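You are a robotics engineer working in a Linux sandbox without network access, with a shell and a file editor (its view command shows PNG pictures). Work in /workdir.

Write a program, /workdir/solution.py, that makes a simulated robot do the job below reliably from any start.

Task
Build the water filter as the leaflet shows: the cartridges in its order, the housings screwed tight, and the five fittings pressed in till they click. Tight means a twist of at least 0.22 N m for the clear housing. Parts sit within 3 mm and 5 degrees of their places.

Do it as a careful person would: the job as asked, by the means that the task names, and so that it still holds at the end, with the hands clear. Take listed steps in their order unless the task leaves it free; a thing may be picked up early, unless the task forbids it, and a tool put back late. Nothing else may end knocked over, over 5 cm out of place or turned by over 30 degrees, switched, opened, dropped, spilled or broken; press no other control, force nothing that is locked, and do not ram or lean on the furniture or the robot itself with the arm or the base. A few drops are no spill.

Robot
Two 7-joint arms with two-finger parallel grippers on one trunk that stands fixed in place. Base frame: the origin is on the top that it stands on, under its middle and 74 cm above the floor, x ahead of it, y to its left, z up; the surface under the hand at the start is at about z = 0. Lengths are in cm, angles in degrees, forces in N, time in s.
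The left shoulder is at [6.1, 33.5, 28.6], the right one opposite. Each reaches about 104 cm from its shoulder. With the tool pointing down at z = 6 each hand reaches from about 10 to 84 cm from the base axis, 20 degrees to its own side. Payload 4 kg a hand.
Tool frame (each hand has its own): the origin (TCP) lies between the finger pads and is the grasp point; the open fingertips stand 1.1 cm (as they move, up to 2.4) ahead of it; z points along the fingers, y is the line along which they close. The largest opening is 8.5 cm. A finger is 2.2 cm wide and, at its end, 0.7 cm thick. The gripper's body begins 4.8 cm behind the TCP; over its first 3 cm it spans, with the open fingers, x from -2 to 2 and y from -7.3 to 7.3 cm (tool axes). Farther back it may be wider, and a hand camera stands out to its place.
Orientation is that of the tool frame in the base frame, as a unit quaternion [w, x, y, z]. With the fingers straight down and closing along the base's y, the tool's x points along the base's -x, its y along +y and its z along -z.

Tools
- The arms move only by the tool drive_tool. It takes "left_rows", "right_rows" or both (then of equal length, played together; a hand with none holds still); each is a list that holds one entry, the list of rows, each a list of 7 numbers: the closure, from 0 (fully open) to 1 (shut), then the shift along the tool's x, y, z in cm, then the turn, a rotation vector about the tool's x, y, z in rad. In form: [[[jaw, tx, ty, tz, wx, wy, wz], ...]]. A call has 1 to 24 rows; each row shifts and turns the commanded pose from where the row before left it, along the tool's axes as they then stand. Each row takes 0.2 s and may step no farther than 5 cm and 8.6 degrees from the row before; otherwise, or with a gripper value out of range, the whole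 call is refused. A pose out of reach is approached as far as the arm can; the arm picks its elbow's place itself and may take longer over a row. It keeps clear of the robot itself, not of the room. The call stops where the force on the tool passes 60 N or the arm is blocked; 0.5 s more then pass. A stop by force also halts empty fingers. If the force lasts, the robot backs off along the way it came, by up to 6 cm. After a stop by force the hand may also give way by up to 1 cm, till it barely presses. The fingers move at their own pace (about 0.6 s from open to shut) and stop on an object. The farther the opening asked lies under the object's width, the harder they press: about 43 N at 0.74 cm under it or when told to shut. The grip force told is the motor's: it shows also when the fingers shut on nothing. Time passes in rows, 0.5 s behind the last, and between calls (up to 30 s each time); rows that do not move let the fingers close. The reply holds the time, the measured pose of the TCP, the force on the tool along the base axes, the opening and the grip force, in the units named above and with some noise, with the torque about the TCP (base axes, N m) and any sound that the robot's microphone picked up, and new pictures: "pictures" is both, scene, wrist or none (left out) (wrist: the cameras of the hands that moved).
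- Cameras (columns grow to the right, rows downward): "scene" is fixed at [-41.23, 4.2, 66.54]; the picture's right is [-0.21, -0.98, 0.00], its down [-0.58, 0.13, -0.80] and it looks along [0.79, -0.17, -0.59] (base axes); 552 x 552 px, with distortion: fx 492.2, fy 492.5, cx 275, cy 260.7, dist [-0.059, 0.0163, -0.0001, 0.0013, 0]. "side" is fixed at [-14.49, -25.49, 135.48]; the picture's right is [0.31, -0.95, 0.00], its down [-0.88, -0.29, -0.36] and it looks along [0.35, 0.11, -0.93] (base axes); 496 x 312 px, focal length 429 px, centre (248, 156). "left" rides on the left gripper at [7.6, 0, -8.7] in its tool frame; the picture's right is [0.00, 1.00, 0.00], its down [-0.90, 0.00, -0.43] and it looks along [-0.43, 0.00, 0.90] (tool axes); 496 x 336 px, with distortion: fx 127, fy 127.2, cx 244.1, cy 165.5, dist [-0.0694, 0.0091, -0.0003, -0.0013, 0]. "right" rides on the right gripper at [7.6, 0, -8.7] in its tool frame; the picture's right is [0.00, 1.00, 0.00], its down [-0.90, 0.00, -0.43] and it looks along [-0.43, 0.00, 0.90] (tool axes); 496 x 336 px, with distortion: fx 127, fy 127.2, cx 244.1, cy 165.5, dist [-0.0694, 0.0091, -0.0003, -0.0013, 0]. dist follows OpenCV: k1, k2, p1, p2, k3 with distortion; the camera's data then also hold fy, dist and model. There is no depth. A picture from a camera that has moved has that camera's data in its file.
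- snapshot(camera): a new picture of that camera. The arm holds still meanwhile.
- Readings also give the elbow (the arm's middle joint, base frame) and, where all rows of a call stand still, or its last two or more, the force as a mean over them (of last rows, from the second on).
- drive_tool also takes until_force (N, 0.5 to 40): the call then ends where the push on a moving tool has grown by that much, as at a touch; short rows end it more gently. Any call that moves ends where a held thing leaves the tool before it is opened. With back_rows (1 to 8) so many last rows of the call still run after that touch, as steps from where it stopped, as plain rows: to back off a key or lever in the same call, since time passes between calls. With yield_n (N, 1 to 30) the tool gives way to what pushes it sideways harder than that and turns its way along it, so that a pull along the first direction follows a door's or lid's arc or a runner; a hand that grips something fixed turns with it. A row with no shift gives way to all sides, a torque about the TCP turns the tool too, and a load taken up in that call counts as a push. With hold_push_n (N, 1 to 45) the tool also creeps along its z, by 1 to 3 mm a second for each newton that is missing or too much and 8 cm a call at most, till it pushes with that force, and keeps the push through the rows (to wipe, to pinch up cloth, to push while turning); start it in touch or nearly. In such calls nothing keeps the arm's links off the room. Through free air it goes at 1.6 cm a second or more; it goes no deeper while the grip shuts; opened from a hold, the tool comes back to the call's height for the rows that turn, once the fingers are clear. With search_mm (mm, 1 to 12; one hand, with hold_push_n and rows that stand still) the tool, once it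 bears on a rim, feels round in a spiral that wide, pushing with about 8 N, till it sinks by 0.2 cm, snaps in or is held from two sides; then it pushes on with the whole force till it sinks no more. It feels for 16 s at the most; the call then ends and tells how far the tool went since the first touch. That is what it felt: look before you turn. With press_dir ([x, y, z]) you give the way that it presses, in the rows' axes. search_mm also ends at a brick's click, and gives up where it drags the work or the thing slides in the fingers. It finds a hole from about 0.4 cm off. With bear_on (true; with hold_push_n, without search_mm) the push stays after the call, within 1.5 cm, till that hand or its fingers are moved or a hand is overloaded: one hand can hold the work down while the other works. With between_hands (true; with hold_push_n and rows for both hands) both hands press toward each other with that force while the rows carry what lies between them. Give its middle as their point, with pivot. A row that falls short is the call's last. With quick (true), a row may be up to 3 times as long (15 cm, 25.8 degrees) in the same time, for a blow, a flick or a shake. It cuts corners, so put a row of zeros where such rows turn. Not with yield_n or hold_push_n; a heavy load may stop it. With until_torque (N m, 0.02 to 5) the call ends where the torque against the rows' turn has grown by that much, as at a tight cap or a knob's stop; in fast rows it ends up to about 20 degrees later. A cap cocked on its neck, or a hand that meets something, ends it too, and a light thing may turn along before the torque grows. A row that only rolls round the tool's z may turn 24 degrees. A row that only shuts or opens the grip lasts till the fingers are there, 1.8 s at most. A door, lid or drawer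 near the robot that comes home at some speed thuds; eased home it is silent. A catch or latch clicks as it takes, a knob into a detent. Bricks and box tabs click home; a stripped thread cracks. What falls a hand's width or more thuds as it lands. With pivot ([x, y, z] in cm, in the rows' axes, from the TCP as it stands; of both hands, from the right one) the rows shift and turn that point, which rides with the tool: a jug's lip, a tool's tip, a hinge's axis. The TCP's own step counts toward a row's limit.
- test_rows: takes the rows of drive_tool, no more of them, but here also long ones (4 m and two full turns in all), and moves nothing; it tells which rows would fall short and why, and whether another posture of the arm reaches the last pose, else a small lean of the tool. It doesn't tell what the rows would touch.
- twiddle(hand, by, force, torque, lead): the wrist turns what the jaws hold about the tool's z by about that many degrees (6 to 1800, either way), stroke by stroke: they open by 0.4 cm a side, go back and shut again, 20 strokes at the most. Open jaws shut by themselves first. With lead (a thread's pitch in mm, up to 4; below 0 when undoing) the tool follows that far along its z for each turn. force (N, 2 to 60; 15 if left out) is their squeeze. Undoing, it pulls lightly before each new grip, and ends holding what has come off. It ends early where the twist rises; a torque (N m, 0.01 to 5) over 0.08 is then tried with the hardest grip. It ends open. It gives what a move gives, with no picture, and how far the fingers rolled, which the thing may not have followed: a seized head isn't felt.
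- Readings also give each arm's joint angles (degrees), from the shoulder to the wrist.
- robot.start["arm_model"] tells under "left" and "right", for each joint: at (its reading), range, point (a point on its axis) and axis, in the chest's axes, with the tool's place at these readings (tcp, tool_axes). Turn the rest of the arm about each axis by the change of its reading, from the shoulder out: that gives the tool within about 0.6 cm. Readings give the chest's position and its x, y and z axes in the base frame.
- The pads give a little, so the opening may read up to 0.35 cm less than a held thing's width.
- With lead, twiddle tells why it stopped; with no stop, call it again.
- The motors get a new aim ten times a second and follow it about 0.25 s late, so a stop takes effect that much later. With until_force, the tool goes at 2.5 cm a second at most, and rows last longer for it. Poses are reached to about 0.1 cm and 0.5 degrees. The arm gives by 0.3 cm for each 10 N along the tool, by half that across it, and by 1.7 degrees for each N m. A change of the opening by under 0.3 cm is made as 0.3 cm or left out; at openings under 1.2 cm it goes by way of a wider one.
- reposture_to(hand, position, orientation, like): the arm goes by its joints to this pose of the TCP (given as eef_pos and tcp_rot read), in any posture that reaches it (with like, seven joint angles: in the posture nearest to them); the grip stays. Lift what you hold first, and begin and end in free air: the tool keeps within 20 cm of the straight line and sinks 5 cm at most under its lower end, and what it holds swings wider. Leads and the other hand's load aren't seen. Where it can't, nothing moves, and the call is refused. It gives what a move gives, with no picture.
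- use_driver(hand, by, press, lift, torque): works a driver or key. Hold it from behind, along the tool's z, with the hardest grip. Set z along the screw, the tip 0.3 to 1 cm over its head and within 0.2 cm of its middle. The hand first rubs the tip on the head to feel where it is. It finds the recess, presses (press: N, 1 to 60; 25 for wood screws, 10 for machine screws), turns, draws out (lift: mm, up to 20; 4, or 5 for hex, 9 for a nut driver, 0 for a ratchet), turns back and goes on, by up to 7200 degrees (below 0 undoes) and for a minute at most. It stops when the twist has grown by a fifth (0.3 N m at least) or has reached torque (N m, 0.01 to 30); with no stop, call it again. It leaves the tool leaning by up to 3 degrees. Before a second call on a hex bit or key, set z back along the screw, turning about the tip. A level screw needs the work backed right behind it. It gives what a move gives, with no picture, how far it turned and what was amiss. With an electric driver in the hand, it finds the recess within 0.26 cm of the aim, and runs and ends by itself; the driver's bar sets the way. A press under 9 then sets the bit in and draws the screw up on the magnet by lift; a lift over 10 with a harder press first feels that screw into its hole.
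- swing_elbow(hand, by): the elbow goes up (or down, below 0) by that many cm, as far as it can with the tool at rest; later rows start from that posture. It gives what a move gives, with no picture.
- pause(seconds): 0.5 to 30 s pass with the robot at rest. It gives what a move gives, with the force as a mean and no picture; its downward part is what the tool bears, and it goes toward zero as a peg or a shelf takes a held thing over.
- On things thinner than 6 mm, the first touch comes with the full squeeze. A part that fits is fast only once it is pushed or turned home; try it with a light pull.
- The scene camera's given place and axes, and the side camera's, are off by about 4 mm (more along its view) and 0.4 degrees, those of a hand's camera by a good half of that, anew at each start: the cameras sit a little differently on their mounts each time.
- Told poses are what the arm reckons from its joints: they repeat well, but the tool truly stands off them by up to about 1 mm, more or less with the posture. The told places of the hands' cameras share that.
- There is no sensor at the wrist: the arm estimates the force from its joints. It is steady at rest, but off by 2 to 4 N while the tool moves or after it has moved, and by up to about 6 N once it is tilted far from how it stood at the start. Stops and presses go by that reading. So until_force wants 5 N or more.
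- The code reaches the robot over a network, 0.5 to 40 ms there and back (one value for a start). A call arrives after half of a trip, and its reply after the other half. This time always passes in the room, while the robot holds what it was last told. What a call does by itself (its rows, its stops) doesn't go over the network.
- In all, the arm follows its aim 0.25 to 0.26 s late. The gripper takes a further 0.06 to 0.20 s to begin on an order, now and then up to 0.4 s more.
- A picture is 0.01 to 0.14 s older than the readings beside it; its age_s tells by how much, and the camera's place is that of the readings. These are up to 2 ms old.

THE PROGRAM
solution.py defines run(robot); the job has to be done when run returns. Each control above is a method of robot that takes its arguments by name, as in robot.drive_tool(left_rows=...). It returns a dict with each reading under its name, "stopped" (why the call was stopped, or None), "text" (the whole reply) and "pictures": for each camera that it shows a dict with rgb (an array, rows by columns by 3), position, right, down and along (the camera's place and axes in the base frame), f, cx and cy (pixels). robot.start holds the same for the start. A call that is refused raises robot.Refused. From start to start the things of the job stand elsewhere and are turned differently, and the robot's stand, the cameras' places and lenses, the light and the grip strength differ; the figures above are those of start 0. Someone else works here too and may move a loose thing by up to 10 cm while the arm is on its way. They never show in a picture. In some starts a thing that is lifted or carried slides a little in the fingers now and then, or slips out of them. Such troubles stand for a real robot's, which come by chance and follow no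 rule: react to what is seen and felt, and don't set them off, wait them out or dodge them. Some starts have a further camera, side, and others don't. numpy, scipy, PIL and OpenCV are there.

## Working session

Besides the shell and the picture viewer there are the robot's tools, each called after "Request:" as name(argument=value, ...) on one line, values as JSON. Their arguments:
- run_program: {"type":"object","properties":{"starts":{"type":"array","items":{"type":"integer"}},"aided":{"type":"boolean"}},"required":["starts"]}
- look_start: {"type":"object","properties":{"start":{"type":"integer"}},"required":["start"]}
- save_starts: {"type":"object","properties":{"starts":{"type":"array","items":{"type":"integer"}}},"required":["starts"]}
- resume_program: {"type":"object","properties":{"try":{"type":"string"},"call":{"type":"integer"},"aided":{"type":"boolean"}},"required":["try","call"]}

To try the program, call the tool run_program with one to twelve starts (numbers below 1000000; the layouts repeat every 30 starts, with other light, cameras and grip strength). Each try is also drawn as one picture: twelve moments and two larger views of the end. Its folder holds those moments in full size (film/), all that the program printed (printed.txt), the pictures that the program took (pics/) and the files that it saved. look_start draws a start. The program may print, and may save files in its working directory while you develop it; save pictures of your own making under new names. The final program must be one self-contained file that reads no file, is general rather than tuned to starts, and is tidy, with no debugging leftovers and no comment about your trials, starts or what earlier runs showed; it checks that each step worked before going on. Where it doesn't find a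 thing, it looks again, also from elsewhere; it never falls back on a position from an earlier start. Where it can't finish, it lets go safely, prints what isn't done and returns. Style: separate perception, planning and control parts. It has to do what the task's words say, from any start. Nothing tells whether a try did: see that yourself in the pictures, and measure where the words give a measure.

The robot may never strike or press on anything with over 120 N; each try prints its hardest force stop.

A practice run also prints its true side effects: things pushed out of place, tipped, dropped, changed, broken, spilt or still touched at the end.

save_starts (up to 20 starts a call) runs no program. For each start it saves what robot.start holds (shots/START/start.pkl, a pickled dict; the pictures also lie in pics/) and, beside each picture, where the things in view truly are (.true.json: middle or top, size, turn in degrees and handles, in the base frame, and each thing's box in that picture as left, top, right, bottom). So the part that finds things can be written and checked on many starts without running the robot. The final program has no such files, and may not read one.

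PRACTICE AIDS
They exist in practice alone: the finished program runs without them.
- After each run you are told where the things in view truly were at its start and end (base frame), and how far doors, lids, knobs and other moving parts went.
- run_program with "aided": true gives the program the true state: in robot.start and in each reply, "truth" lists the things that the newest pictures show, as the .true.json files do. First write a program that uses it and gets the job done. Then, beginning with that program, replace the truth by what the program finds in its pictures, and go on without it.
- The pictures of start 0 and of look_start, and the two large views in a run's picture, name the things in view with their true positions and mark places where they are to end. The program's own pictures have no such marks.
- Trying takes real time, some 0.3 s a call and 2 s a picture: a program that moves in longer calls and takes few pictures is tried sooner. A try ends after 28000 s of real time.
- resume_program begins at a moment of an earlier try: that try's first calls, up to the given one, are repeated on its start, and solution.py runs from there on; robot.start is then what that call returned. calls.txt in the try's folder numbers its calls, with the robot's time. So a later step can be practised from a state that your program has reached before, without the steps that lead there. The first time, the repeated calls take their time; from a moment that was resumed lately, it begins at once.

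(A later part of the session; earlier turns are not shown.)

```bash
cd /workdir/dev; cat src/j_builder.py
```

```text
class Builder:
    """Takes the parts to their seats, makes them fast and checks them."""

    ROUNDS = 16
    TOUCH, MOST_PUSH, TIGHT = 7.0, 52.0, 0.42

    def __init__(self, rig, pilot, scout, world):
        self.rig, self.pilot, self.scout, self.world = rig, pilot, scout, world
        self.current, self.widths, self.clicks_before, self.pressed_along = None, {}, 0, np.zeros(3)

    def install(self, seat):
        """Works on one seat till its part is fast. After a mishap it clears up and goes on from what it finds."""
        for arm in self.rig.arms.values():
            arm.dead_ends.clear()
        self.clicks_before = self.rig.clicks
        for _ in range(self.ROUNDS):
            try:
                self.clear_up(seat)
                if seat.covers and seat.covers.thing is None:
                    self.install(seat.covers)
                    if seat.covers.thing is None:
                        return
                if seat.thing is None:
                    self.bring(seat)
                if seat.thing is not None:
                    self.fasten(seat)
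                    seat.done = True
                    return
            except (Trouble, ValueError, IndexError) as trouble:
                print(f"{seat.name}: {trouble}")
                self.current = self.current if not isinstance(trouble, NoWay) else None
                isinstance(trouble, Trouble) or print(__import__("traceback").format_exc()[-500:])  #DBG

    def clear_up(self, seat=None):
        """Frees the hands: what they still hold is put down on the bench, and what they lost is looked for."""
        rig, pilot = self.rig, self.pilot
        for hand, thing in pilot.held.items():
            if thing is not None and self.holding(hand):
                rig.shift(hand, stance_of(self.world, replace(thing, at=pilot.held_pose(hand))).rise * EZ)
                try:
                    self.put_aside(hand)
                except NoWay as trouble:
                    print(f"the {thing.kind} stays in the hand: {trouble}")
            elif thing is not None:
                thing.at, pilot.held[hand] = pilot.held_pose(hand), None
                pilot.bumps.clear()
                rig.shift(hand, 5 * EZ)
                if seat and seat.kind == thing.kind and norm((thing.at - self.world.pose_of(seat, 0))[:2, 3]) < 3:
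                    seat.thing, thing.built = thing, True
                    self.inspect(seat, least=0.2)
                else:
                    self.scout.look_for(thing)
        while pilot.bumps:
            self.scout.look_around(pilot.bumps.pop())

    def finish(self):
        """Leaves the hands empty and away from the work. What finds no better place is lowered where it is."""
        try:
            self.clear_up()
        finally:
            for hand in HANDS:
                if self.pilot.held[hand] is not None:
                    self.rig.shift(hand, (0.2 - self.rig.tip_height(hand)) * EZ, step=0.4, until_force=self.TOUCH)
                    self.let_go(hand, self.widths[hand])
                self.pilot.make_room(hand, moved(self.world.manifold, self.world.assembly().balls()), 10.0)

    def holding(self, hand):
        return abs(self.rig.opening(hand) - self.widths[hand]) < min(0.5, 0.6 * self.widths[hand])

    # ---- taking a part

    def choose(self, seat):
        """The loose part that is easiest to bring to the seat, and its move if it has one.

        A part that is already under way comes first.
        """
        world = self.world
        if not world.loose(seat.kind):
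            self.scout.survey()
        things = [self.current] if self.current in world.loose(seat.kind) else world.loose(seat.kind)
        if not things:
            raise Trouble("it can't be found")
        for direct_only in (True, False):
            offers = [(plan_move(self.rig.arms, world, thing, seat, direct_only), thing) for thing in things]
            offers = [offer for offer in offers if offer[0]]
            if offers:
                move, self.current = min(offers, key=lambda offer: offer[0].costs[0])
                return self.current, move
        self.current = None
        return min(things, key=lambda thing: thing.tries), None

    def bring(self, seat):
        """Takes a part to its seat, or to a stop-over on the way there, or first out of a corner."""
        if not any(self.pilot.held.values()):
            thing, move = self.choose(seat)
            thing.tries += 1
            if move is None or thing.tries > 2:
                self.scout.locate(thing, least=2)
                return thing.tries > 1 and self.drag(thing)
            move, thing.tries = self.take(thing, seat, move), 0
            if move.stopover:
                return self.put_down(move.hand, [move.stopover])
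        self.insert(max(HANDS, key=lambda hand: self.pilot.held[hand] is not None), seat)

    def drag(self, thing):
        """Draws a part that the fingers can't get round toward the open, with their shut tips on its top."""
        rig = self.rig
        for start, end in strokes(self.world.solids(without=[thing]) + [self.world.posts], thing):
            stances = [Stance(pose(point), 0.0, 2.0) for point in (start + 0.8 * EZ, start, end)]
            try:
                hand = self.reach_for(thing, fingertips(), stances)[0]
            except NoWay:
                continue
            rig.shift(hand, -1.4 * EZ, step=0.12, until_force=self.TOUCH)
            LOG(f"    drag from {start} to {end} tips {rig.tip_height(hand):.2f} force {rig.force(hand)}")  #DBG
            rig.shift(hand, end - start - 0.15 * EZ, step=0.4, until_force=20)
            rig.shift(hand, 3 * EZ)
            thing.at, thing.tries = shifted(thing.at, 0.6 * (end - start)), 0
            return self.scout.locate(thing, least=2)
        self.scout.look_for(thing)
        raise Trouble("no grip is free")

    def take(self, thing, seat, move):
        """Measures a part from close by and grips it. Gives the move as it stands after these looks."""
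        rig, pilot = self.rig, self.pilot
        thing.eyes.append(apply(way_out(thing.at @ move.tools[0], move.widths[0]), CAMERA_AT))
        views, doubted = self.scout.locate(thing, (move.hand,), opening=move.openings[0]), False
        for _ in range(4):
            move, planned = plan_move(rig.arms, self.world, thing, seat), thing.at
            if move is None:
                raise Trouble("no grip is free")
            tools = planned @ move.tools
            tails = np.stack([tools, shifted(tools, stance_of(self.world, thing).rise * EZ)], 1)
            k = self.come_before(move.hand, tools, move.costs, move.widths, move.openings, tails)
            views = views[-2:] + [pilot.view(move.hand)]
            if not (self.scout.measure(thing, views) and self.scout.still_there(thing, views[-1]) or doubted):
                views, doubted = self.scout.locate(thing, least=2), True
                continue
            if thing.kind != "tap" and (thing.kind not in FACES or lean(planned) > 10 * DEG):
                thing.at = thing.at @ spun(heading((inverse(thing.at) @ planned)[:3, 0]))
            if norm(apply(thing.at, thing.shape.hull) - apply(planned, thing.shape.hull)).max() < 0.5:
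                LOG(f"    take {thing.kind} {move.hand} cost {move.costs[k]:.1f} pitch {np.degrees(np.arccos(-move.tools[k][2, 2])):.0f} width {move.widths[k]} open {move.openings[k]:.1f} via {move.stopover and move.stopover.at[:3, 3]}")  #DBG
                self.close_in(move.hand, thing.at @ move.tools[k])
                if thing.kind == "seal" and abs(np.sin(lean(thing.at))) < 8 * DEG:
                    rig.shift(move.hand, 0.4 * rig.tool(move.hand)[:3, 2], step=0.1, until_force=5)
                self.grasp(move.hand, thing, move.tools[k], move.widths[k])
                self.lift(move.hand, stance_of(self.world, thing).rise)
                return move
        raise Trouble("the part's place stays unsure")

    def come_before(self, hand, tools, costs, widths, openings, tails):
        """Brings the open hand before the best of these tool poses and tells which that is."""
        k = self.pilot.go(hand, way_out(tools, widths), costs, tails, openings[0])
        if abs(self.rig.opening(hand) - openings[k]) > 0.15:
            self.rig.grip(hand, openings[k])
        return k

    def close_in(self, hand, goal):
        """Moves along the fingers to the goal; backs out if they meet something on the way."""
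        rig, start = self.rig, self.rig.tool(hand)
        depth = (goal - start)[:3, 3] @ goal[:3, 2]
        rig.line(hand, goal @ pose((0.3 - depth) * EZ))
        for short, step in ((1.2, 0.5), (0.0, 0.25)):
            if rig.line(hand, goal @ pose(-short * EZ), step=step, until_force=self.TOUCH + 1)["stopped"]:
                break
        if norm((rig.tool(hand) - goal)[:3, 3]) > 0.3:
            rig.line(hand, start)
            rig.arms[hand].dead_ends.append(rig.arms[hand].wrist(goal[None]))
            raise Trouble("the fingers met something")

    def grasp(self, hand, thing, grip, width):
        """Closes the fingers. The pads set the part square between them; the rest is as it was measured."""
        rig = self.rig
        self.widths[hand] = width
        rig.grip(hand, 0.0)
        LOG(f"    grasp width {rig.opening(hand):.2f} of {width:.2f} error {(inverse(thing.at @ grip) @ rig.tool(hand))[:3, 3]} force {rig.force(hand)} grip {rig.state[hand + '_grip_force']}")  #DBG
        if not self.holding(hand):
            self.let_go(hand, width)
            raise Trouble("the grip missed")
        offset = inverse(rig.tool(hand)) @ thing.at @ grip
        squared = pose(offset[:3, 3] * [1, 0, 1], about(EY, to_rotvec(offset[:3, :3])[1]))
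        self.pilot.held[hand], self.pilot.in_hand[hand] = thing, squared @ inverse(grip)
        thing.built = False

    def lift(self, hand, height):
        reply = self.rig.shift(hand, height * EZ, step=1.2)
        if reply["stopped"] or not self.holding(hand):
            raise Trouble("the part slipped as it was lifted")

    def let_go(self, hand, width, opening=None):
        """Opens the fingers and draws them back. What they held stays where it is."""
        rig, thing = self.rig, self.pilot.held[hand]
        if thing is not None:
            thing.at, self.pilot.held[hand] = self.pilot.held_pose(hand), None
        rig.grip(hand, opening or width + 1.0)
        rig.line(hand, way_out(rig.tool(hand), width), step=1.5)

    # ---- setting a part down

    def carry(self, hand, stance):
        """Takes the held part to just over a stance, turned about its axis as suits the arm."""
        rig, width = self.rig, self.widths[hand]
        spins = np.arange(30) * 12 * DEG
        tools = np.tile(spun(spins) @ inverse(self.pilot.in_hand[hand]), (2, 1, 1, 1))
        grips = Grips(tools, np.outer([0, 5], np.ones(30)), np.full(2, width), width + np.array([1.6, 0.8]))
        solids = self.pilot.solids(hand)
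        for raised in (0, 0.15, 0.3, 0.55, 1.0, 1.5, 2.2):
            higher = replace(stance, at=shifted(stance.at, raised * EZ), tilt=np.pi)
            costs = stance_costs(rig.arms[hand], solids, grips, higher)
            if np.isfinite(costs).any():
                break
        costs = costs + facing_cost(stance.faces, spins)
        order = np.argsort(costs.min(0))[:min(16, np.isfinite(costs.min(0)).sum())]
        if not len(order):
            raise NoWay("the hand has no room there")
        tools = stance.at @ tools[0, order]
        k = self.pilot.go(hand, shifted(tools, stance.rise * EZ), costs.min(0)[order], tools[:, None])
        return grips.openings[costs[:, order[k]].argmin()]

    def sink(self, hand, height, floor, step=0.2, aside=np.zeros(3)):
        """Lowers the held part's origin to a height, as far as the fingertips allow. Tells whether it touched.

        The force reading is unsteady, so an early touch counts only when it comes twice at one height.
        """
        rig = self.rig
        drop = min(self.pilot.held_pose(hand)[2, 3] - height, rig.tip_height(hand) - floor)
        if drop < 0.03:
            return False
        goal, short = shifted(rig.tool(hand), aside - drop * EZ), np.inf
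        for _ in range(4):
            stopped = rig.line(hand, goal, step=step, until_force=self.TOUCH)["stopped"]
            if not self.holding(hand):
                raise Trouble("the part slipped out")
            before, short = short, (rig.tool(hand) - goal)[2, 3]
            if not stopped or short < 0.45 or before - short < 0.12:
                break
        return bool(stopped)

    def put_down(self, hand, stances):
        """Sets the held part on the bench in the first of these stances that the arm can get to."""
        thing = self.pilot.held[hand]
        for stance in stances:
            try:
                opening = self.carry(hand, stance)
            except NoWay:
                continue
            self.check_grip(hand, self.pilot.view(hand))
            self.rig.line(hand, self.squared_up(hand, shifted(stance.at, 3.0 * EZ)))
            low = apply(stance.at, thing.shape.hull)[:, 2].min()
            if not self.sink(hand, stance.at[2, 3] + 0.6, stance.floor, 0.5):
                self.sink(hand, stance.at[2, 3] - low - 0.3, stance.floor)
            self.let_go(hand, self.widths[hand], opening)
            thing.at = shifted(thing.at, -apply(thing.at, thing.shape.hull)[:, 2].min() * EZ)
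            return
        raise NoWay("there is no place to put it down")

    def put_aside(self, hand):
        thing = replace(self.pilot.held[hand], at=self.pilot.held_pose(hand))
        self.put_down(hand, (stance for rest in rests_on_the_way(thing.kind) for stance in
                             stopovers(self.world, self.pilot.solids(), [self.rig.arms[hand]], thing, rest, 6)))

    def squared_up(self, hand, at):
        """The tool's pose that puts the held part's origin and axis on those of a pose, with the least turn."""
        now = self.pilot.held_pose(hand)
        return pose(at[:3, 3], swing(now[:3, 2], at[:3, 2]) @ now[:3, :3]) @ inverse(self.pilot.in_hand[hand])

    def check_grip(self, hand, view):
        """Finds in the hand's own picture whether the part has slid or swung between the pads."""
        pilot, tool, shape = self.pilot, self.rig.tool(hand), self.pilot.held[hand].shape
        pads = apply(tool, (tip_reach(self.widths[hand]) - 0.6) * EZ)
        at = pilot.held_pose(hand)
        sideways = 0.2 * (pilot.held[hand].kind == "knob")
        same, support = fit(shape, at, [view], [0, sideways, 0, 0, 0, 0], tool[:3, :3], pads, (2, 1.5))
        slid, better = same, support
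        for reaches in ((2.5, 1.5), (7, 4, 2.5, 1.5)):
            found, met = fit(shape, same, [view], [0.15, 0, 0.6, 0, 0.15, 0], tool[:3, :3], pads, reaches)
            slid, better = (found, met) if met > 1.35 * better + 0.05 else (slid, better)
        change = inverse(tool @ pose(apply(inverse(tool), pads))) @ slid @ inverse(at) @ tool @ pose(apply(inverse(tool), pads))  #DBG
< truncated lines 279-307 >
...     bottom = fitting.home + 0.3 if seat.kind in PORTS else fitting.release - 0.3
        rig.line(hand, self.squared_up(hand, pose(mouth + (fitting.entry + 1.4) * EZ)))
        for height in (fitting.entry + 0.9, fitting.entry + 0.4):
            self.sink(hand, height, fitting.fingers, 0.5, (mouth - foot()) * [1, 1, 0])
        LOG(f"    lined up {(foot() - mouth)} lean {np.degrees(lean(self.pilot.held_pose(hand))):.1f}")  #DBG
        aside, chances = (mouth - foot()) * [1, 1, 0], Chances(mouth)
        inside = fitting.home + 0.5 if seat.kind in PORTS else max(fitting.entry - 0.45, fitting.release + 0.2)
        for tries_left in (3, 2, 1, 0):
            touched = self.sink(hand, max(fitting.entry - 0.8, bottom), fitting.fingers, 0.15, aside)
            LOG(f"    entered {touched} {(foot() - mouth)} force {rig.force(hand)}")  #DBG
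            held_up = touched or rig.tip_height(hand) > fitting.fingers + 0.2
            if not held_up or foot()[2] < inside + 0.25 * (seat.kind in PORTS and not touched):
                break
            if not tries_left:
                raise Trouble("it doesn't find the way onto its seat")
            self.feel_for_mouth(hand, seat, chances)
            aside = np.zeros(3)
        if seat.kind not in PORTS:
            aside = (self.world.pose_of(seat, 0.0)[:3, 3] - mouth) * (fitting.mouth is TUBE_END)
            self.sink(hand, fitting.release + 0.6, fitting.fingers, 0.45, aside)
        touched = self.sink(hand, bottom, fitting.fingers)
        LOG(f"    down {foot() - self.world.pose_of(seat, 0.0)[:3, 3]} force {rig.force(hand)} tips {rig.tip_height(hand):.2f}")  #DBG
        if foot()[2] > (min(fitting.release + 0.8, fitting.drop) if touched else fitting.drop):
            raise Trouble("it doesn't go down onto its seat")

    def feel_for_mouth(self, hand, seat, chances):
        """The part bears on a rim. It feels round for the way in, but hops on a tube, which would sway along."""
        rig, foot = self.rig, lambda: self.pilot.held_pose(hand)[:3, 3]
        if FITS[seat.kind].mouth is not TUBE_END:
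            rig.stand(hand, 3, hold_push_n=10, search_mm=4, press_dir=(-rig.tool(hand)[2, :3]).tolist())
            if norm((foot() - chances.centre)[:2]) > (1.0 if seat.kind in PORTS else 0.6):
                raise Trouble("it has slid off its seat")
            return
        drift, level = np.zeros(3), foot()[2]
        chances.rule_out(foot())
        rig.shift(hand, 0.7 * EZ)
        origin, aim = shifted(rig.tool(hand), -foot()), foot()
        for _ in range(25):
            here, there = aim * [1, 1, 0], chances.likeliest() - drift
            hop = [aim] + [place + (level + height) * EZ for place, height in (
                (here, 0.45), (here, 0.45), (there, 0.45), (there, 0.2), (there, 0.0), (there, -0.15), (there, -0.3))]
            stopped, aim = rig.drive(hand, shifted(origin, np.array(hop)))["stopped"], hop[-1]
            LOG(f"    hop {_} aim {(there - chances.centre)[:2]} landed {(foot() - chances.centre)} force {rig.force(hand)[2]}")  #DBG
            if stopped or not self.holding(hand):
                raise Trouble("the part slipped on the tube's end")
            if foot()[2] < level - 0.15:
                return
            chances.rule_out(foot())
            drift += 0.3 * ((foot() - there) * [1, 1, 0] - drift)
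            level = foot()[2]

    # ---- making a part fast

    def fasten(self, seat):
        if seat.kind == "housing":
            self.screw(seat)
        elif seat.kind in PORTS:
            self.click_in(seat)
        elif seat.kind == "seal":
            self.push_seal(seat)
        else:
            self.inspect(seat)

    def push_seal(self, seat):
        """Presses a seal down its socket, each time across the last press, till the fingers find it home."""
        if abs(np.sin(lean(seat.thing.at))) > 5 * DEG:
            self.level_seal(seat)
            self.inspect(seat)
        home = any(self.press(seat) < 0.28 for _ in range(4))
        self.inspect(seat)
        if not home:
            raise Trouble("it doesn't go home")

    def level_seal(self, seat):
        """Pushes the high side of a seal that hangs askew down to the level of its low side."""
        rig, axis = self.rig, self.world.pose_of(seat, 0.0)[:3, 3]
        crown = apply(seat.thing.at, seat.thing.shape.a) + 0.25 * EZ
        high = crown[crown[:, 2].argmax()]
        stances = [Stance(pose(axis + z * EZ, about(EZ, heading(high - axis))), 0.0, 0.0)
                   for z in (high[2] + 0.5, crown[:, 2].min() - 0.1)]
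        seat.thing.at = self.world.pose_of(seat, seat.thing.centre[2])
        hand, grip, width = self.reach_for(seat.thing, pokes(), stances)
        start = rig.tool(hand)
        rig.line(hand, stances[1].at @ grip, step=0.12, until_force=38)
        rig.line(hand, start)
        rig.line(hand, way_out(start, width), step=1.5)

    def inspect(self, seat, views=(), least=0.1):
        """Checks in pictures that the part is on its seat. If it isn't, it counts as loose again."""
        thing, axis = seat.thing, self.world.pose_of(seat, 0.0)[:2, 3]
        seated, seen = self.scout.confirm(seat, list(views), least)
        if seated:
            return
        if seen and norm(thing.at[:2, 3] - axis) < 0.8 and not plan_move(self.rig.arms, self.world, thing, seat):
            raise Trouble("it sits askew")
        seat.thing, seat.done, thing.built = None, False, False
        if not seen:
            self.scout.look_for(thing)
        raise Trouble(f"the {seat.kind} isn't on its seat")

    def click_in(self, seat):
        """Turns a fitting as the leaflet shows and presses it till it clicks."""
        if seat.kind in FACES:
            self.face(seat)
        if self.rig.clicks == self.clicks_before:
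            self.press(seat)
        self.inspect(seat)
        if self.rig.clicks == self.clicks_before:
            raise Trouble("no click was heard")

    def reach_for(self, thing, grips, stances, extra=0.0):
        """Brings a hand round a part, or onto it, in a grip that suits all these stances of the part."""
        offers = []
        for hand in HANDS:
            solids = self.world.solids(without=[thing]) + [Balls(self.rig.arms[other(hand)].column, 0.5)]
            costs = extra + np.max([stance_costs(self.rig.arms[hand], solids, grips, stance) for stance in stances], 0)
            trip = 0.03 * norm(self.rig.tool(hand)[:3, 3] - thing.centre)
            offers.append((costs.min(initial=np.inf) + trip, hand, costs))
        least, hand, costs = min(offers, key=lambda offer: offer[0])
        if not np.isfinite(least):
            raise NoWay("no hand has room there")
        g, a = np.unravel_index(np.argsort(costs, None)[:min(20, np.isfinite(costs).sum())], costs.shape)
        tails = np.stack([stance.at @ grips.tools[g, a] for stance in stances], 1)
        k = self.come_before(hand, tails[:, 0], costs[g, a], grips.widths[g], grips.openings[g], tails)
        self.close_in(hand, tails[k, 0])
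        return hand, grips.tools[g[k], a[k]], grips.widths[g[k]]

    def face(self, seat):
        """Turns a fitting that stands loose in its port till it faces as the leaflet shows."""
        rig, world, thing, faces, fitting = self.rig, self.world, seat.thing, FACES[seat.kind], FITS[seat.kind]
        for _ in range(6):
            views = self.scout.pair(apply(thing.at, min(thing.shape.hull[:, 2].max(), 8.0) * EZ), 14)
            self.inspect(seat, views)
            thing.at = facing(seat.kind, thing.at, views)
            angle = -wrap(faces * world.spin_of(thing)) / faces
            LOG(f"    face {seat.kind} off by {np.degrees(angle):.1f}")  #DBG
            if rig.clicks > self.clicks_before:
                return
            if seat.kind == "tap" and abs(angle) < 15 * DEG and self.square_spout(seat) or abs(angle) < 1.8 * DEG:
                return
            start = Stance(world.pose_of(seat, fitting.home + 0.15) @ spun(world.spin_of(thing)), fitting.fingers, 0.0)
            grips = shortlist(grips_of(seat.kind), start, start)
            for share in (1, 0.6, 0.35, 0.2):
                stances = [replace(start, at=start.at @ spun(a))
                           for a in np.linspace(0, share * angle, 2 + int(abs(share * angle) / (25 * DEG)))]
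                try:
                    hand, grip, width = self.reach_for(thing, grips, stances)
                except NoWay:
                    continue
                self.grasp(hand, replace(thing, at=start.at), grip, width)
                turn = start.at @ spun(np.linspace(0, share * angle, 12)) @ inverse(start.at)
                rig.drive(hand, resample(turn @ rig.tool(hand)))
                thing.at = self.pilot.held_pose(hand)
                self.let_go(hand, width)
                break

    def square_spout(self, seat):
        """Shuts the fingers on the tap's spout, which turns it square to the pads. Tells whether a hand got there."""
        stance = Stance(self.world.pose_of(seat, FITS["tap"].home + 0.15), 0.0, 0.0)
        try:
            hand, grip, width = self.reach_for(seat.thing, spout_grips(), [stance])
        except NoWay:
            return False
        self.grasp(hand, replace(seat.thing, at=stance.at), grip, width)
        self.let_go(hand, width, width + 2.5)
        seat.thing.at = stance.at
        return True

    def press(self, seat):
        """Pushes a part home with the fingertips, harder step by step. Tells how far from home they met it."""
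        rig, thing, fitting, ring = self.rig, seat.thing, FITS[seat.kind], seat.kind == "seal"
        grips = presses_of(seat.kind)
        spin = spun(self.world.spin_of(thing))
        above, home = (self.world.pose_of(seat, z) @ spin for z in (fitting.release + 0.6, fitting.home))
        again = 12 * np.abs((home @ grips.tools)[..., :3, 1] @ self.pressed_along)
        stances = [Stance(at, 0.0, 0.0) for at in (above, shifted(above if ring else home, 0.3 * EZ))]
        hand, grip, width = self.reach_for(thing, grips, stances, again)
        start, goal = rig.tool(hand), home @ grip
        self.pressed_along = start[:3, 1]
        rig.line(hand, shifted(goal, -0.3 * EZ), step=0.2, until_force=self.TOUCH)
        met, idle, most = (rig.tool(hand) - goal)[2, 3], rig.force(hand)[2], 36.0 if ring else self.MOST_PUSH
        for step in range(14):
            push, off = rig.force(hand)[2] - idle, (rig.tool(hand) - goal)[:3, 3]
            LOG(f"    press push {push:.0f} off {off} w {rig.opening(hand)} clicks {rig.clicks - self.clicks_before}")  #DBG
            spread = rig.opening(hand) - width
            arrived = off[2] < 0.08 and push > 10 and spread < 0.3 if ring else rig.clicks > self.clicks_before
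            if arrived or push > most - 3 or off[2] < -0.45 or spread > 0.55:
                break
            down, along = min(7 if ring else 11, most - push) * -EZ, rig.tool(hand)[:3, 2]
            aim = shifted(rig.tool(hand), 0.02 * (down + (down @ along) * along) - 0.7 * off * [1, 1, 0])
            wiggle = ring * (push > 10) * (-1) ** (step // 2) * 7 * DEG
            if rig.line(hand, turned(aim, about(EZ, wiggle), home[:3, 3]))["stopped"]:
                break
        rig.shift(hand, (0.04 * rig.force(hand)[2] + 0.2) * EZ)
        if ring:
            rig.grip(hand, width + 1.6)
        rig.shift(hand, max((start - rig.tool(hand))[2, 3], 0.3) * EZ)
        rig.line(hand, way_out(start, width), step=1.5)
        if ring:
            self.scout.track_manifold([self.pilot.view(hand)])
        return met

    def screw(self, seat):
        """Runs a housing down its thread and tightens it. One that doesn't get down is unscrewed and taken off."""
        rig, pilot, thing, fitting = self.rig, self.pilot, seat.thing, FITS[seat.kind]
        hand = next((hand for hand in HANDS if pilot.held[hand] is thing), None)
        if hand is None:
            stance = Stance(self.world.pose_of(seat, thing.at[2, 3]), fitting.fingers, 0.0, DEG)
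            hand, _, self.widths[hand] = self.reach_for(thing, shortlist(grips_of("housing"), stance, stance), [stance])
        width, pilot.held[hand] = self.widths[hand], None
        for _ in range(3):
            stopped = rig.call("twiddle", hand=hand, by=1200, force=25, torque=0.15, lead=3)["stopped"]
            if stopped:
                break
        tight = bool(stopped) and rig.opening(hand) > width and self.tighten(hand, width)
        if rig.opening(hand) < width / 2:
            seat.thing, thing.built, pilot.held[hand] = None, False, thing
            raise Trouble("it has left the fingers")
        rig.grip(hand, width + 0.8)
        thing.at = self.world.pose_of(seat, self.feel_level(hand, fitting.home + LID_TOP) - LID_TOP)
        high = thing.at[2, 3] > fitting.home + 0.35
        LOG(f"    housing tight {tight} foot {thing.at[2, 3]:.2f}")  #DBG
        if high and (tight or not stopped):
            rig.call("twiddle", hand=hand, by=-1300, force=45, lead=-3)
            rig.grip(hand, 0.0)
            if self.holding(hand):
                seat.thing, thing.built, pilot.held[hand] = None, False, thing
                pilot.in_hand[hand] = inverse(rig.tool(hand)) @ self.world.pose_of(seat, rig.tip_height(hand) - 9.8)
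                raise Trouble("it doesn't run down its thread")
        self.let_go(hand, width)
        if high or not tight:
            raise Trouble("it isn't down and tight")

    def feel_level(self, hand, expected):
        """Lowers the fingertips till they touch, and lifts them again. Gives the height of the touch."""
        rig = self.rig
        rig.shift(hand, (expected - 0.6 - rig.tip_height(hand)) * EZ, step=0.12, until_force=self.TOUCH)
        level = rig.tip_height(hand)
        rig.shift(hand, 0.6 * EZ)
        return level

    def tighten(self, hand, width):
        """Turns in small steps till the twist is well over what counts as tight; a push keeps the manifold still."""
        rig, arm = self.rig, self.rig.arms[hand]

        def roll(angle):
            rig.drive(hand, spun(np.linspace(0, angle, int(abs(angle) / ROW_ROLL) + 2)))
            return rig.twist(hand)

        for _ in range(4):
            spare = arm.limits[6, 1] - rig.joints(hand)[6] * np.sign(arm.axes[6].sum())
            roll(min(spare - 80 * DEG, 0) - 20 * DEG)
            idle, twists = np.mean([roll(4 * DEG) for _ in range(5)]), [0.0, 0.0]
            rig.grip(hand, 0.0)
            if not self.holding(hand):
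                break
            rig.shift(hand, -1.0 * EZ)
            while len(twists) < 14 and np.mean(twists[-3:]) < self.TIGHT:
                twists.append(roll(4 * DEG) - idle)
            LOG(f"    twists {np.array(twists[2:])} idle {idle:.2f} force {rig.force(hand)}")  #DBG
            rig.shift(hand, 1.0 * EZ, opening=width + 1.5)
            if np.mean(twists[-3:]) > 0.7 * self.TIGHT:
                return True
        return False
```

```bash
cd /workdir/dev; ls -la --time-style=full-iso ../runs/037_start57 ../runs/038_start55 | grep -v '^total' | cut -c30-; for r in 037_start57 038_start55; do echo == $r; awk '/^ *#[0-9]/{n=$1} /PRINT/{print n, substr($0,7,110)}' ../runs/$r/log.txt | uniq -f1 -c; done; ./lg 038_start55 0 9999 s | cut -c1-170 | head -120
```

```text
 4096 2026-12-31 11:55:36.592657724 +0000 .
 4096 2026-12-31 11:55:56.872658580 +0000 ..
 3474 1970-01-01 00:00:00.000000000 +0000 calls.txt
 4096 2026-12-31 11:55:16.581552171 +0000 ckpt
 4096 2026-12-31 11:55:36.576657724 +0000 film
31450 1970-01-01 00:00:00.000000000 +0000 film.png
14614 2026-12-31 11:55:16.584772123 +0000 log.txt
41157 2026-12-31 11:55:15.050437645 +0000 paths.pkl
 4096 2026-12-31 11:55:15.641462148 +0000 pics
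  104 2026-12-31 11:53:06.782006461 +0000 printed.txt
55482 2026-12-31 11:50:12.123623905 +0000 solution.py
 4096 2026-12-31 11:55:15.668656842 +0000 views


 4096 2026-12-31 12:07:51.136688706 +0000 .
 4096 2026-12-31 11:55:56.872658580 +0000 ..
 9044 1970-01-01 00:00:00.000000000 +0000 calls.txt
 4096 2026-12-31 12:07:21.952638776 +0000 ckpt
 4096 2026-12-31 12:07:51.040688702 +0000 film
49255 1970-01-01 00:00:00.000000000 +0000 film.png
38090 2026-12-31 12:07:21.955362058 +0000 log.txt
00107 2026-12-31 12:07:20.305589788 +0000 paths.pkl
 4096 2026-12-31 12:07:20.771369541 +0000 pics
  467 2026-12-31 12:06:33.576685435 +0000 printed.txt
55482 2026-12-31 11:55:56.882103716 +0000 solution.py
 4096 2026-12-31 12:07:20.796687426 +0000 views
== 037_start57
      1 #74 the seal of socket 1: the part slipped as it was lifted
      1 #91 the seal of socket 1: the grip missed
== 038_start55
      2 #174 the seal of socket 3: the fingers met something
      1 #195 the seal of socket 3: no grip is free
      1 #204 the seal of socket 3: the fingers met something
      1 #247 the seal of socket 3: it sits askew
      1 #260 the seal of socket 3: the seal isn't on its seat
      1 #269 the seal of socket 3: the part slipped as it was lifted
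      1 #277 the seal of socket 3: the seal isn't on its seat
      1 #365 the seal of socket 3: it doesn't go home
resumed /workdir/runs/036_start55/ckpt/02_234.8_23.6.pkl
SEAT 2 the seal of socket 3 call 161 t 251 cpu 1
locate seal score 0.58 newest 0.52 lean 0 at [23.4 8.19 3.05] moved [0.01 -0.07 0. ]
leaning 0.74 lean 1
locate seal score 0.56 newest 0.56 lean 0 at [23.38 8.13 3.05] moved [-0.02 -0.07 0. ]
take seal left cost 8.9 pitch 0 width 0.65 open 2.2 via None
#173 l n5 {uf8.0} t266 p[25.97,7.36,6.02] F[-0.6,-0.3,1.5] w2.2 !r5 touch; the commanded pose now lies on the row's line,as far along as the tool got
PRINT the seal of socket 3: the fingers met something
locate seal score 0.82 newest 0.74 lean 0 at [23.52 8.25 3.05] moved [0.14 0.13 0. ]
leaning 0.77 lean 1
locate seal score 0.78 newest 0.69 lean 0 at [23.49 8.24 3.05] moved [-0.03 -0.01 0. ]
take seal right cost 8.9 pitch 0 width 0.65 open 2.2 via None
#184 r n5 {uf8.0} t282 p[26.06,7.56,5.99] F[-0.4,-0.5,2.1] w2.24 !r5 touch; the commanded pose now lies on the row's line,as far along as the tool got
PRINT the seal of socket 3: the fingers met something
leaning 0.71 lean 0
locate seal score 0.60 newest 0.56 lean 0 at [23.44 8.23 3.05] moved [-0.05 -0.01 0. ]
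PRINT the seal of socket 3: no grip is free
locate seal score 0.61 newest 0.55 lean 0 at [23.4 8.02 3.05] moved [-0.02 -0.18 0. ]
leaning 0.68 lean 1
locate seal score 0.59 newest 0.56 lean 0 at [23.41 8.07 3.05] moved [0.01 0.05 0. ]
take seal left cost 13.2 pitch 24 width 0.65 open 2.2 via None
#203 l n5 {uf8.0} t314 p[25.77,6.61,6.12] F[1.7,-1.1,-0.1] w2.2 !r5 touch; the commanded pose now lies on the row's line,as far along as the tool got
PRINT the seal of socket 3: the fingers met something
locate seal score 0.73 newest 0.66 lean 0 at [23.5 8.2 3.05] moved [0.09 0.13 0. ]
leaning 0.73 lean 1
locate seal score 0.72 newest 0.65 lean 0 at [23.48 8.19 3.05] moved [-0.02 -0.01 0. ]
take seal right cost 13.2 pitch 24 width 0.65 open 2.2 via None
#214 r n5 {uf5} t332 p[26.25,8.64,5.47] F[2.0,1.1,1.5] w2.24 !r5 touch; the commanded pose now lies on the row's line,as far along as the tool got
grasp width 0.48 of 0.65 error [-0.05 0.03 0.1 ] force [-0.4 0.2 0.8] grip 53.2
in hand 0.41 free 0.41 change [-0. 0. 0.] pitch 0.0 width 0.48
in hand 0.31 free 0.31 change [0. 0. 0.] pitch 0.0 width 0.48
mouth support 0.87 off axis [-0.03 -0.01] singles [0.02 0.01]0.90 [-0.02 -0.01]0.92 [0.01 -0.02]0.78
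lined up [0.02 0.01 5.23] lean 0.4
entered False [0.03 -0. 4.57] force [-0.6 -1.4 1.2]
down [0.02 0.02 4.57] force [-0.6 -1.4 1.2] tips 4.52
#233 r n14 {uf7.0} t356 p[28.19,3.2,5.78] F[-2.3,-1.8,0.2] w5.2 !r14 touch; the commanded pose now lies on the row's line,as far along as the tool got
press push 0 off [0.04 0.05 0.13] w 5.2 clicks 0
press push 2 off [0. -0.03 0.06] w 5.2 clicks 0
press push 8 off [-0.03 -0.18 0.01] w 5.24 clicks 0
press push 13 off [0.01 -0.09 0.02] w 5.12 clicks 0
inspect seal score 0.17 off [-0.27 0.33 0. ] lean 0.0
inspect seal score 0.25 off [-0.05 0.09 0. ] lean 0.0
inspect seal score 0.25 off [-0.1 0.08 0. ] lean 0.0
confirm 0.25 against 0.67 apart 2.04 at [-0.12 -0.1 1.14] lean 18
PRINT the seal of socket 3: it sits askew
inspect seal score 0.03 off [-0.03 0.09 0. ] lean 0.0
inspect seal score 0.04 off [0.01 0.11 0. ] lean 0.0
inspect seal score 0.03 off [0.04 0.1 0. ] lean 0.0
confirm 0.03 against 0.75 apart 2.83 at [0.12 -1.34 1.26] lean 22
PRINT the seal of socket 3: the seal isn't on its seat
locate seal score 0.92 newest 0.83 lean 22 at [26.8 3.05 4.29] moved [-0.01 -0.01 -0. ]
leaning 0.81 lean 22
locate seal score 0.88 newest 0.77 lean 22 at [26.81 3.06 4.28] moved [0. 0.01 -0.01]
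take seal right cost 14.7 pitch 24 width 0.65 open 2.2 via None
grasp width 0.44 of 0.65 error [0.04 0.02 -0.03] force [0. 0.1 0.9] grip 53.1
#269 r n4 t405 p[27.68,4.6,10.62] F[0.0,-1.0,-0.7] w0.0 !r3 the held thing left the tool
PRINT the seal of socket 3: the part slipped as it was lifted
inspect seal score 0.16 off [-0.09 -0.34 -0. ] lean 0.0
inspect seal score 0.05 off [0.1 -0.15 0. ] lean 0.0
inspect seal score 0.04 off [0.05 -0.21 0. ] lean 0.0
confirm 0.04 against 0.72 apart 2.53 at [0.43 -0.73 1.24] lean 22
PRINT the seal of socket 3: the seal isn't on its seat
locate seal score 0.79 newest 0.72 lean 22 at [27.41 2.74 4.27] moved [-0.02 -0.02 0. ]
leaning 0.75 lean 22
locate seal score 0.83 newest 0.80 lean 22 at [27.4 2.74 4.26] moved [-0.01 0. -0.01]
take seal right cost 15.1 pitch 12 width 0.65 open 0.9 via None
grasp width 0.40 of 0.65 error [0.16 0.27 -0.07] force [-0.2 1.9 2.7] grip 52.4
in hand 0.00 free 0.00 change [0. -0. 0.] pitch 0.0 width 0.44
in hand 0.00 free 0.00 change [0. 0. -0.] pitch -0.0 width 0.44
mouth support 0.84 off axis [-0.01 -0.01] singles [-0.02 0.03]0.93 [0.02 -0.02]0.89 [0. -0.01]0.74
lined up [0.02 0.06 5.17] lean 0.2
entered False [0.01 0.07 4.52] force [-1.5 1.5 4.5]
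down [0.04 0.08 4.42] force [-1.5 1.1 5.1] tips 4.56
#304 r n14 {uf7.0} t450 p[28.39,3.45,6.47] F[2.9,-0.1,2.3] w5.2 !r12 touch; the commanded pose now lies on the row's line,as far along as the tool got
press push 0 off [0.17 0.08 0.82] w 5.2 clicks 0
press push -2 off [0.13 0.08 0.56] w 5.24 clicks 0
press push 2 off [0.12 0.08 0.44] w 5.28 clicks 0
press push 3 off [0.12 0.09 0.24] w 5.32 clicks 0
press push 7 off [0.1 0.09 0.15] w 5.36 clicks 0
press push 11 off [0.07 0.1 0.11] w 5.43 clicks 0
press push 16 off [-0.09 0.34 0.05] w 5.49 clicks 0
press push 2 off [0.16 0.01 -0.49] w 5.32 clicks 0
#322 r n14 {uf7.0} t473 p[27.6,3.13,6.58] F[-1.4,-2.4,1.4] w5.2 !r11 touch; the commanded pose now lies on the row's line,as far along as the tool got
press push 0 off [0.03 0.05 0.93] w 5.2 clicks 0
press push 3 off [0.03 0.05 0.91] w 5.2 clicks 0
press push 8 off [0.03 0.03 0.85] w 5.24 clicks 0
press push 11 off [0.03 0.03 0.78] w 5.24 clicks 0
press push 16 off [-0.28 0.04 0.67] w 5.12 clicks 0
#327 r n1 t478 p[27.13,2.99,6.33] F[-0.7,-2.2,-0.2] w5.24 !r1 the held thing left the tool
#338 r n14 {uf7.0} t494 p[27.91,3.29,6.47] F[1.7,-0.3,2.1] w5.24 !r12 touch; the commanded pose now lies on the row's line,as far along as the tool got
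press push 0 off [0.19 0.05 0.82] w 5.24 clicks 0
press push 6 off [0.16 0.05 0.8 ] w 5.24 clicks 0
press push 6 off [0.13 0.04 0.66] w 5.32 clicks 0
press push 3 off [0.11 0.08 0.28] w 5.28 clicks 0
press push 5 off [0.07 0.11 0.12] w 5.28 clicks 0
press push 11 off [0.08 0.11 0.07] w 5.28 clicks 0
#344 r n1 t498 p[27.48,3.25,5.81] F[1.2,-0.5,1.2] w5.28 !r1 the held thing left the tool
#354 r n14 {uf7.0} t513 p[27.15,2.99,6.43] F[-3.1,-2.0,2.0] w5.2 !r11 touch; the commanded pose now lies on the row's line,as far along as the tool got
press push 0 off [0. 0.06 0.78] w 5.2 clicks 0
press push 5 off [0. 0.06 0.75] w 5.2 clicks 0
press push 9 off [-0.01 0.06 0.74] w 5.2 clicks 0
press push 16 off [-0.03 0.08 0.71] w 5.24 clicks 0
press push 11 off [-0.31 -0.09 0.23] w 6.2 clicks 0
#359 r n1 t518 p[26.88,3.11,6.08] F[-1.8,-2.4,-0.4] w5.32 !r1 the held thing left the tool
inspect seal score 0.51 off [-0.18 0.11 0. ] lean 0.0
PRINT the seal of socket 3: it doesn't go home
#371 r n14 {uf7.0} t535 p[27.29,3.1,6.15] F[0.9,-1.4,2.1] w5.12 !r13 touch; the commanded pose now lies on the row's line,as far along as the tool got
press push 0 off [0.06 0.02 0.5 ] w 5.12 clicks 0
press push 4 off [0.03 0.01 0.47] w 5.16 clicks 0
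press push 9 off [0.03 0.05 0.35] w 5.2 clicks 0
press push 9 off [0. 0.07 0.19] w 5.2 clicks 0
press push 10 off [0.01 0.09 -0.03] w 5.24 clicks 0
press push 0 off [0.02 0.04 -0.03] w 5.16 clicks 0
press push 4 off [0.02 0.03 -0.07] w 5.2 clicks 0
press push 9 off [0.05 0.01 -0.1 ] w 5.24 clicks 0
press push 15 off [0.04 0. -0.11] w 5.28 clicks 0
inspect seal score 0.56 off [-0.04 -0.01 0. ] lean 0.0
SEAT 3 the tube of socket 1 call 397 t 563 cpu 28
```

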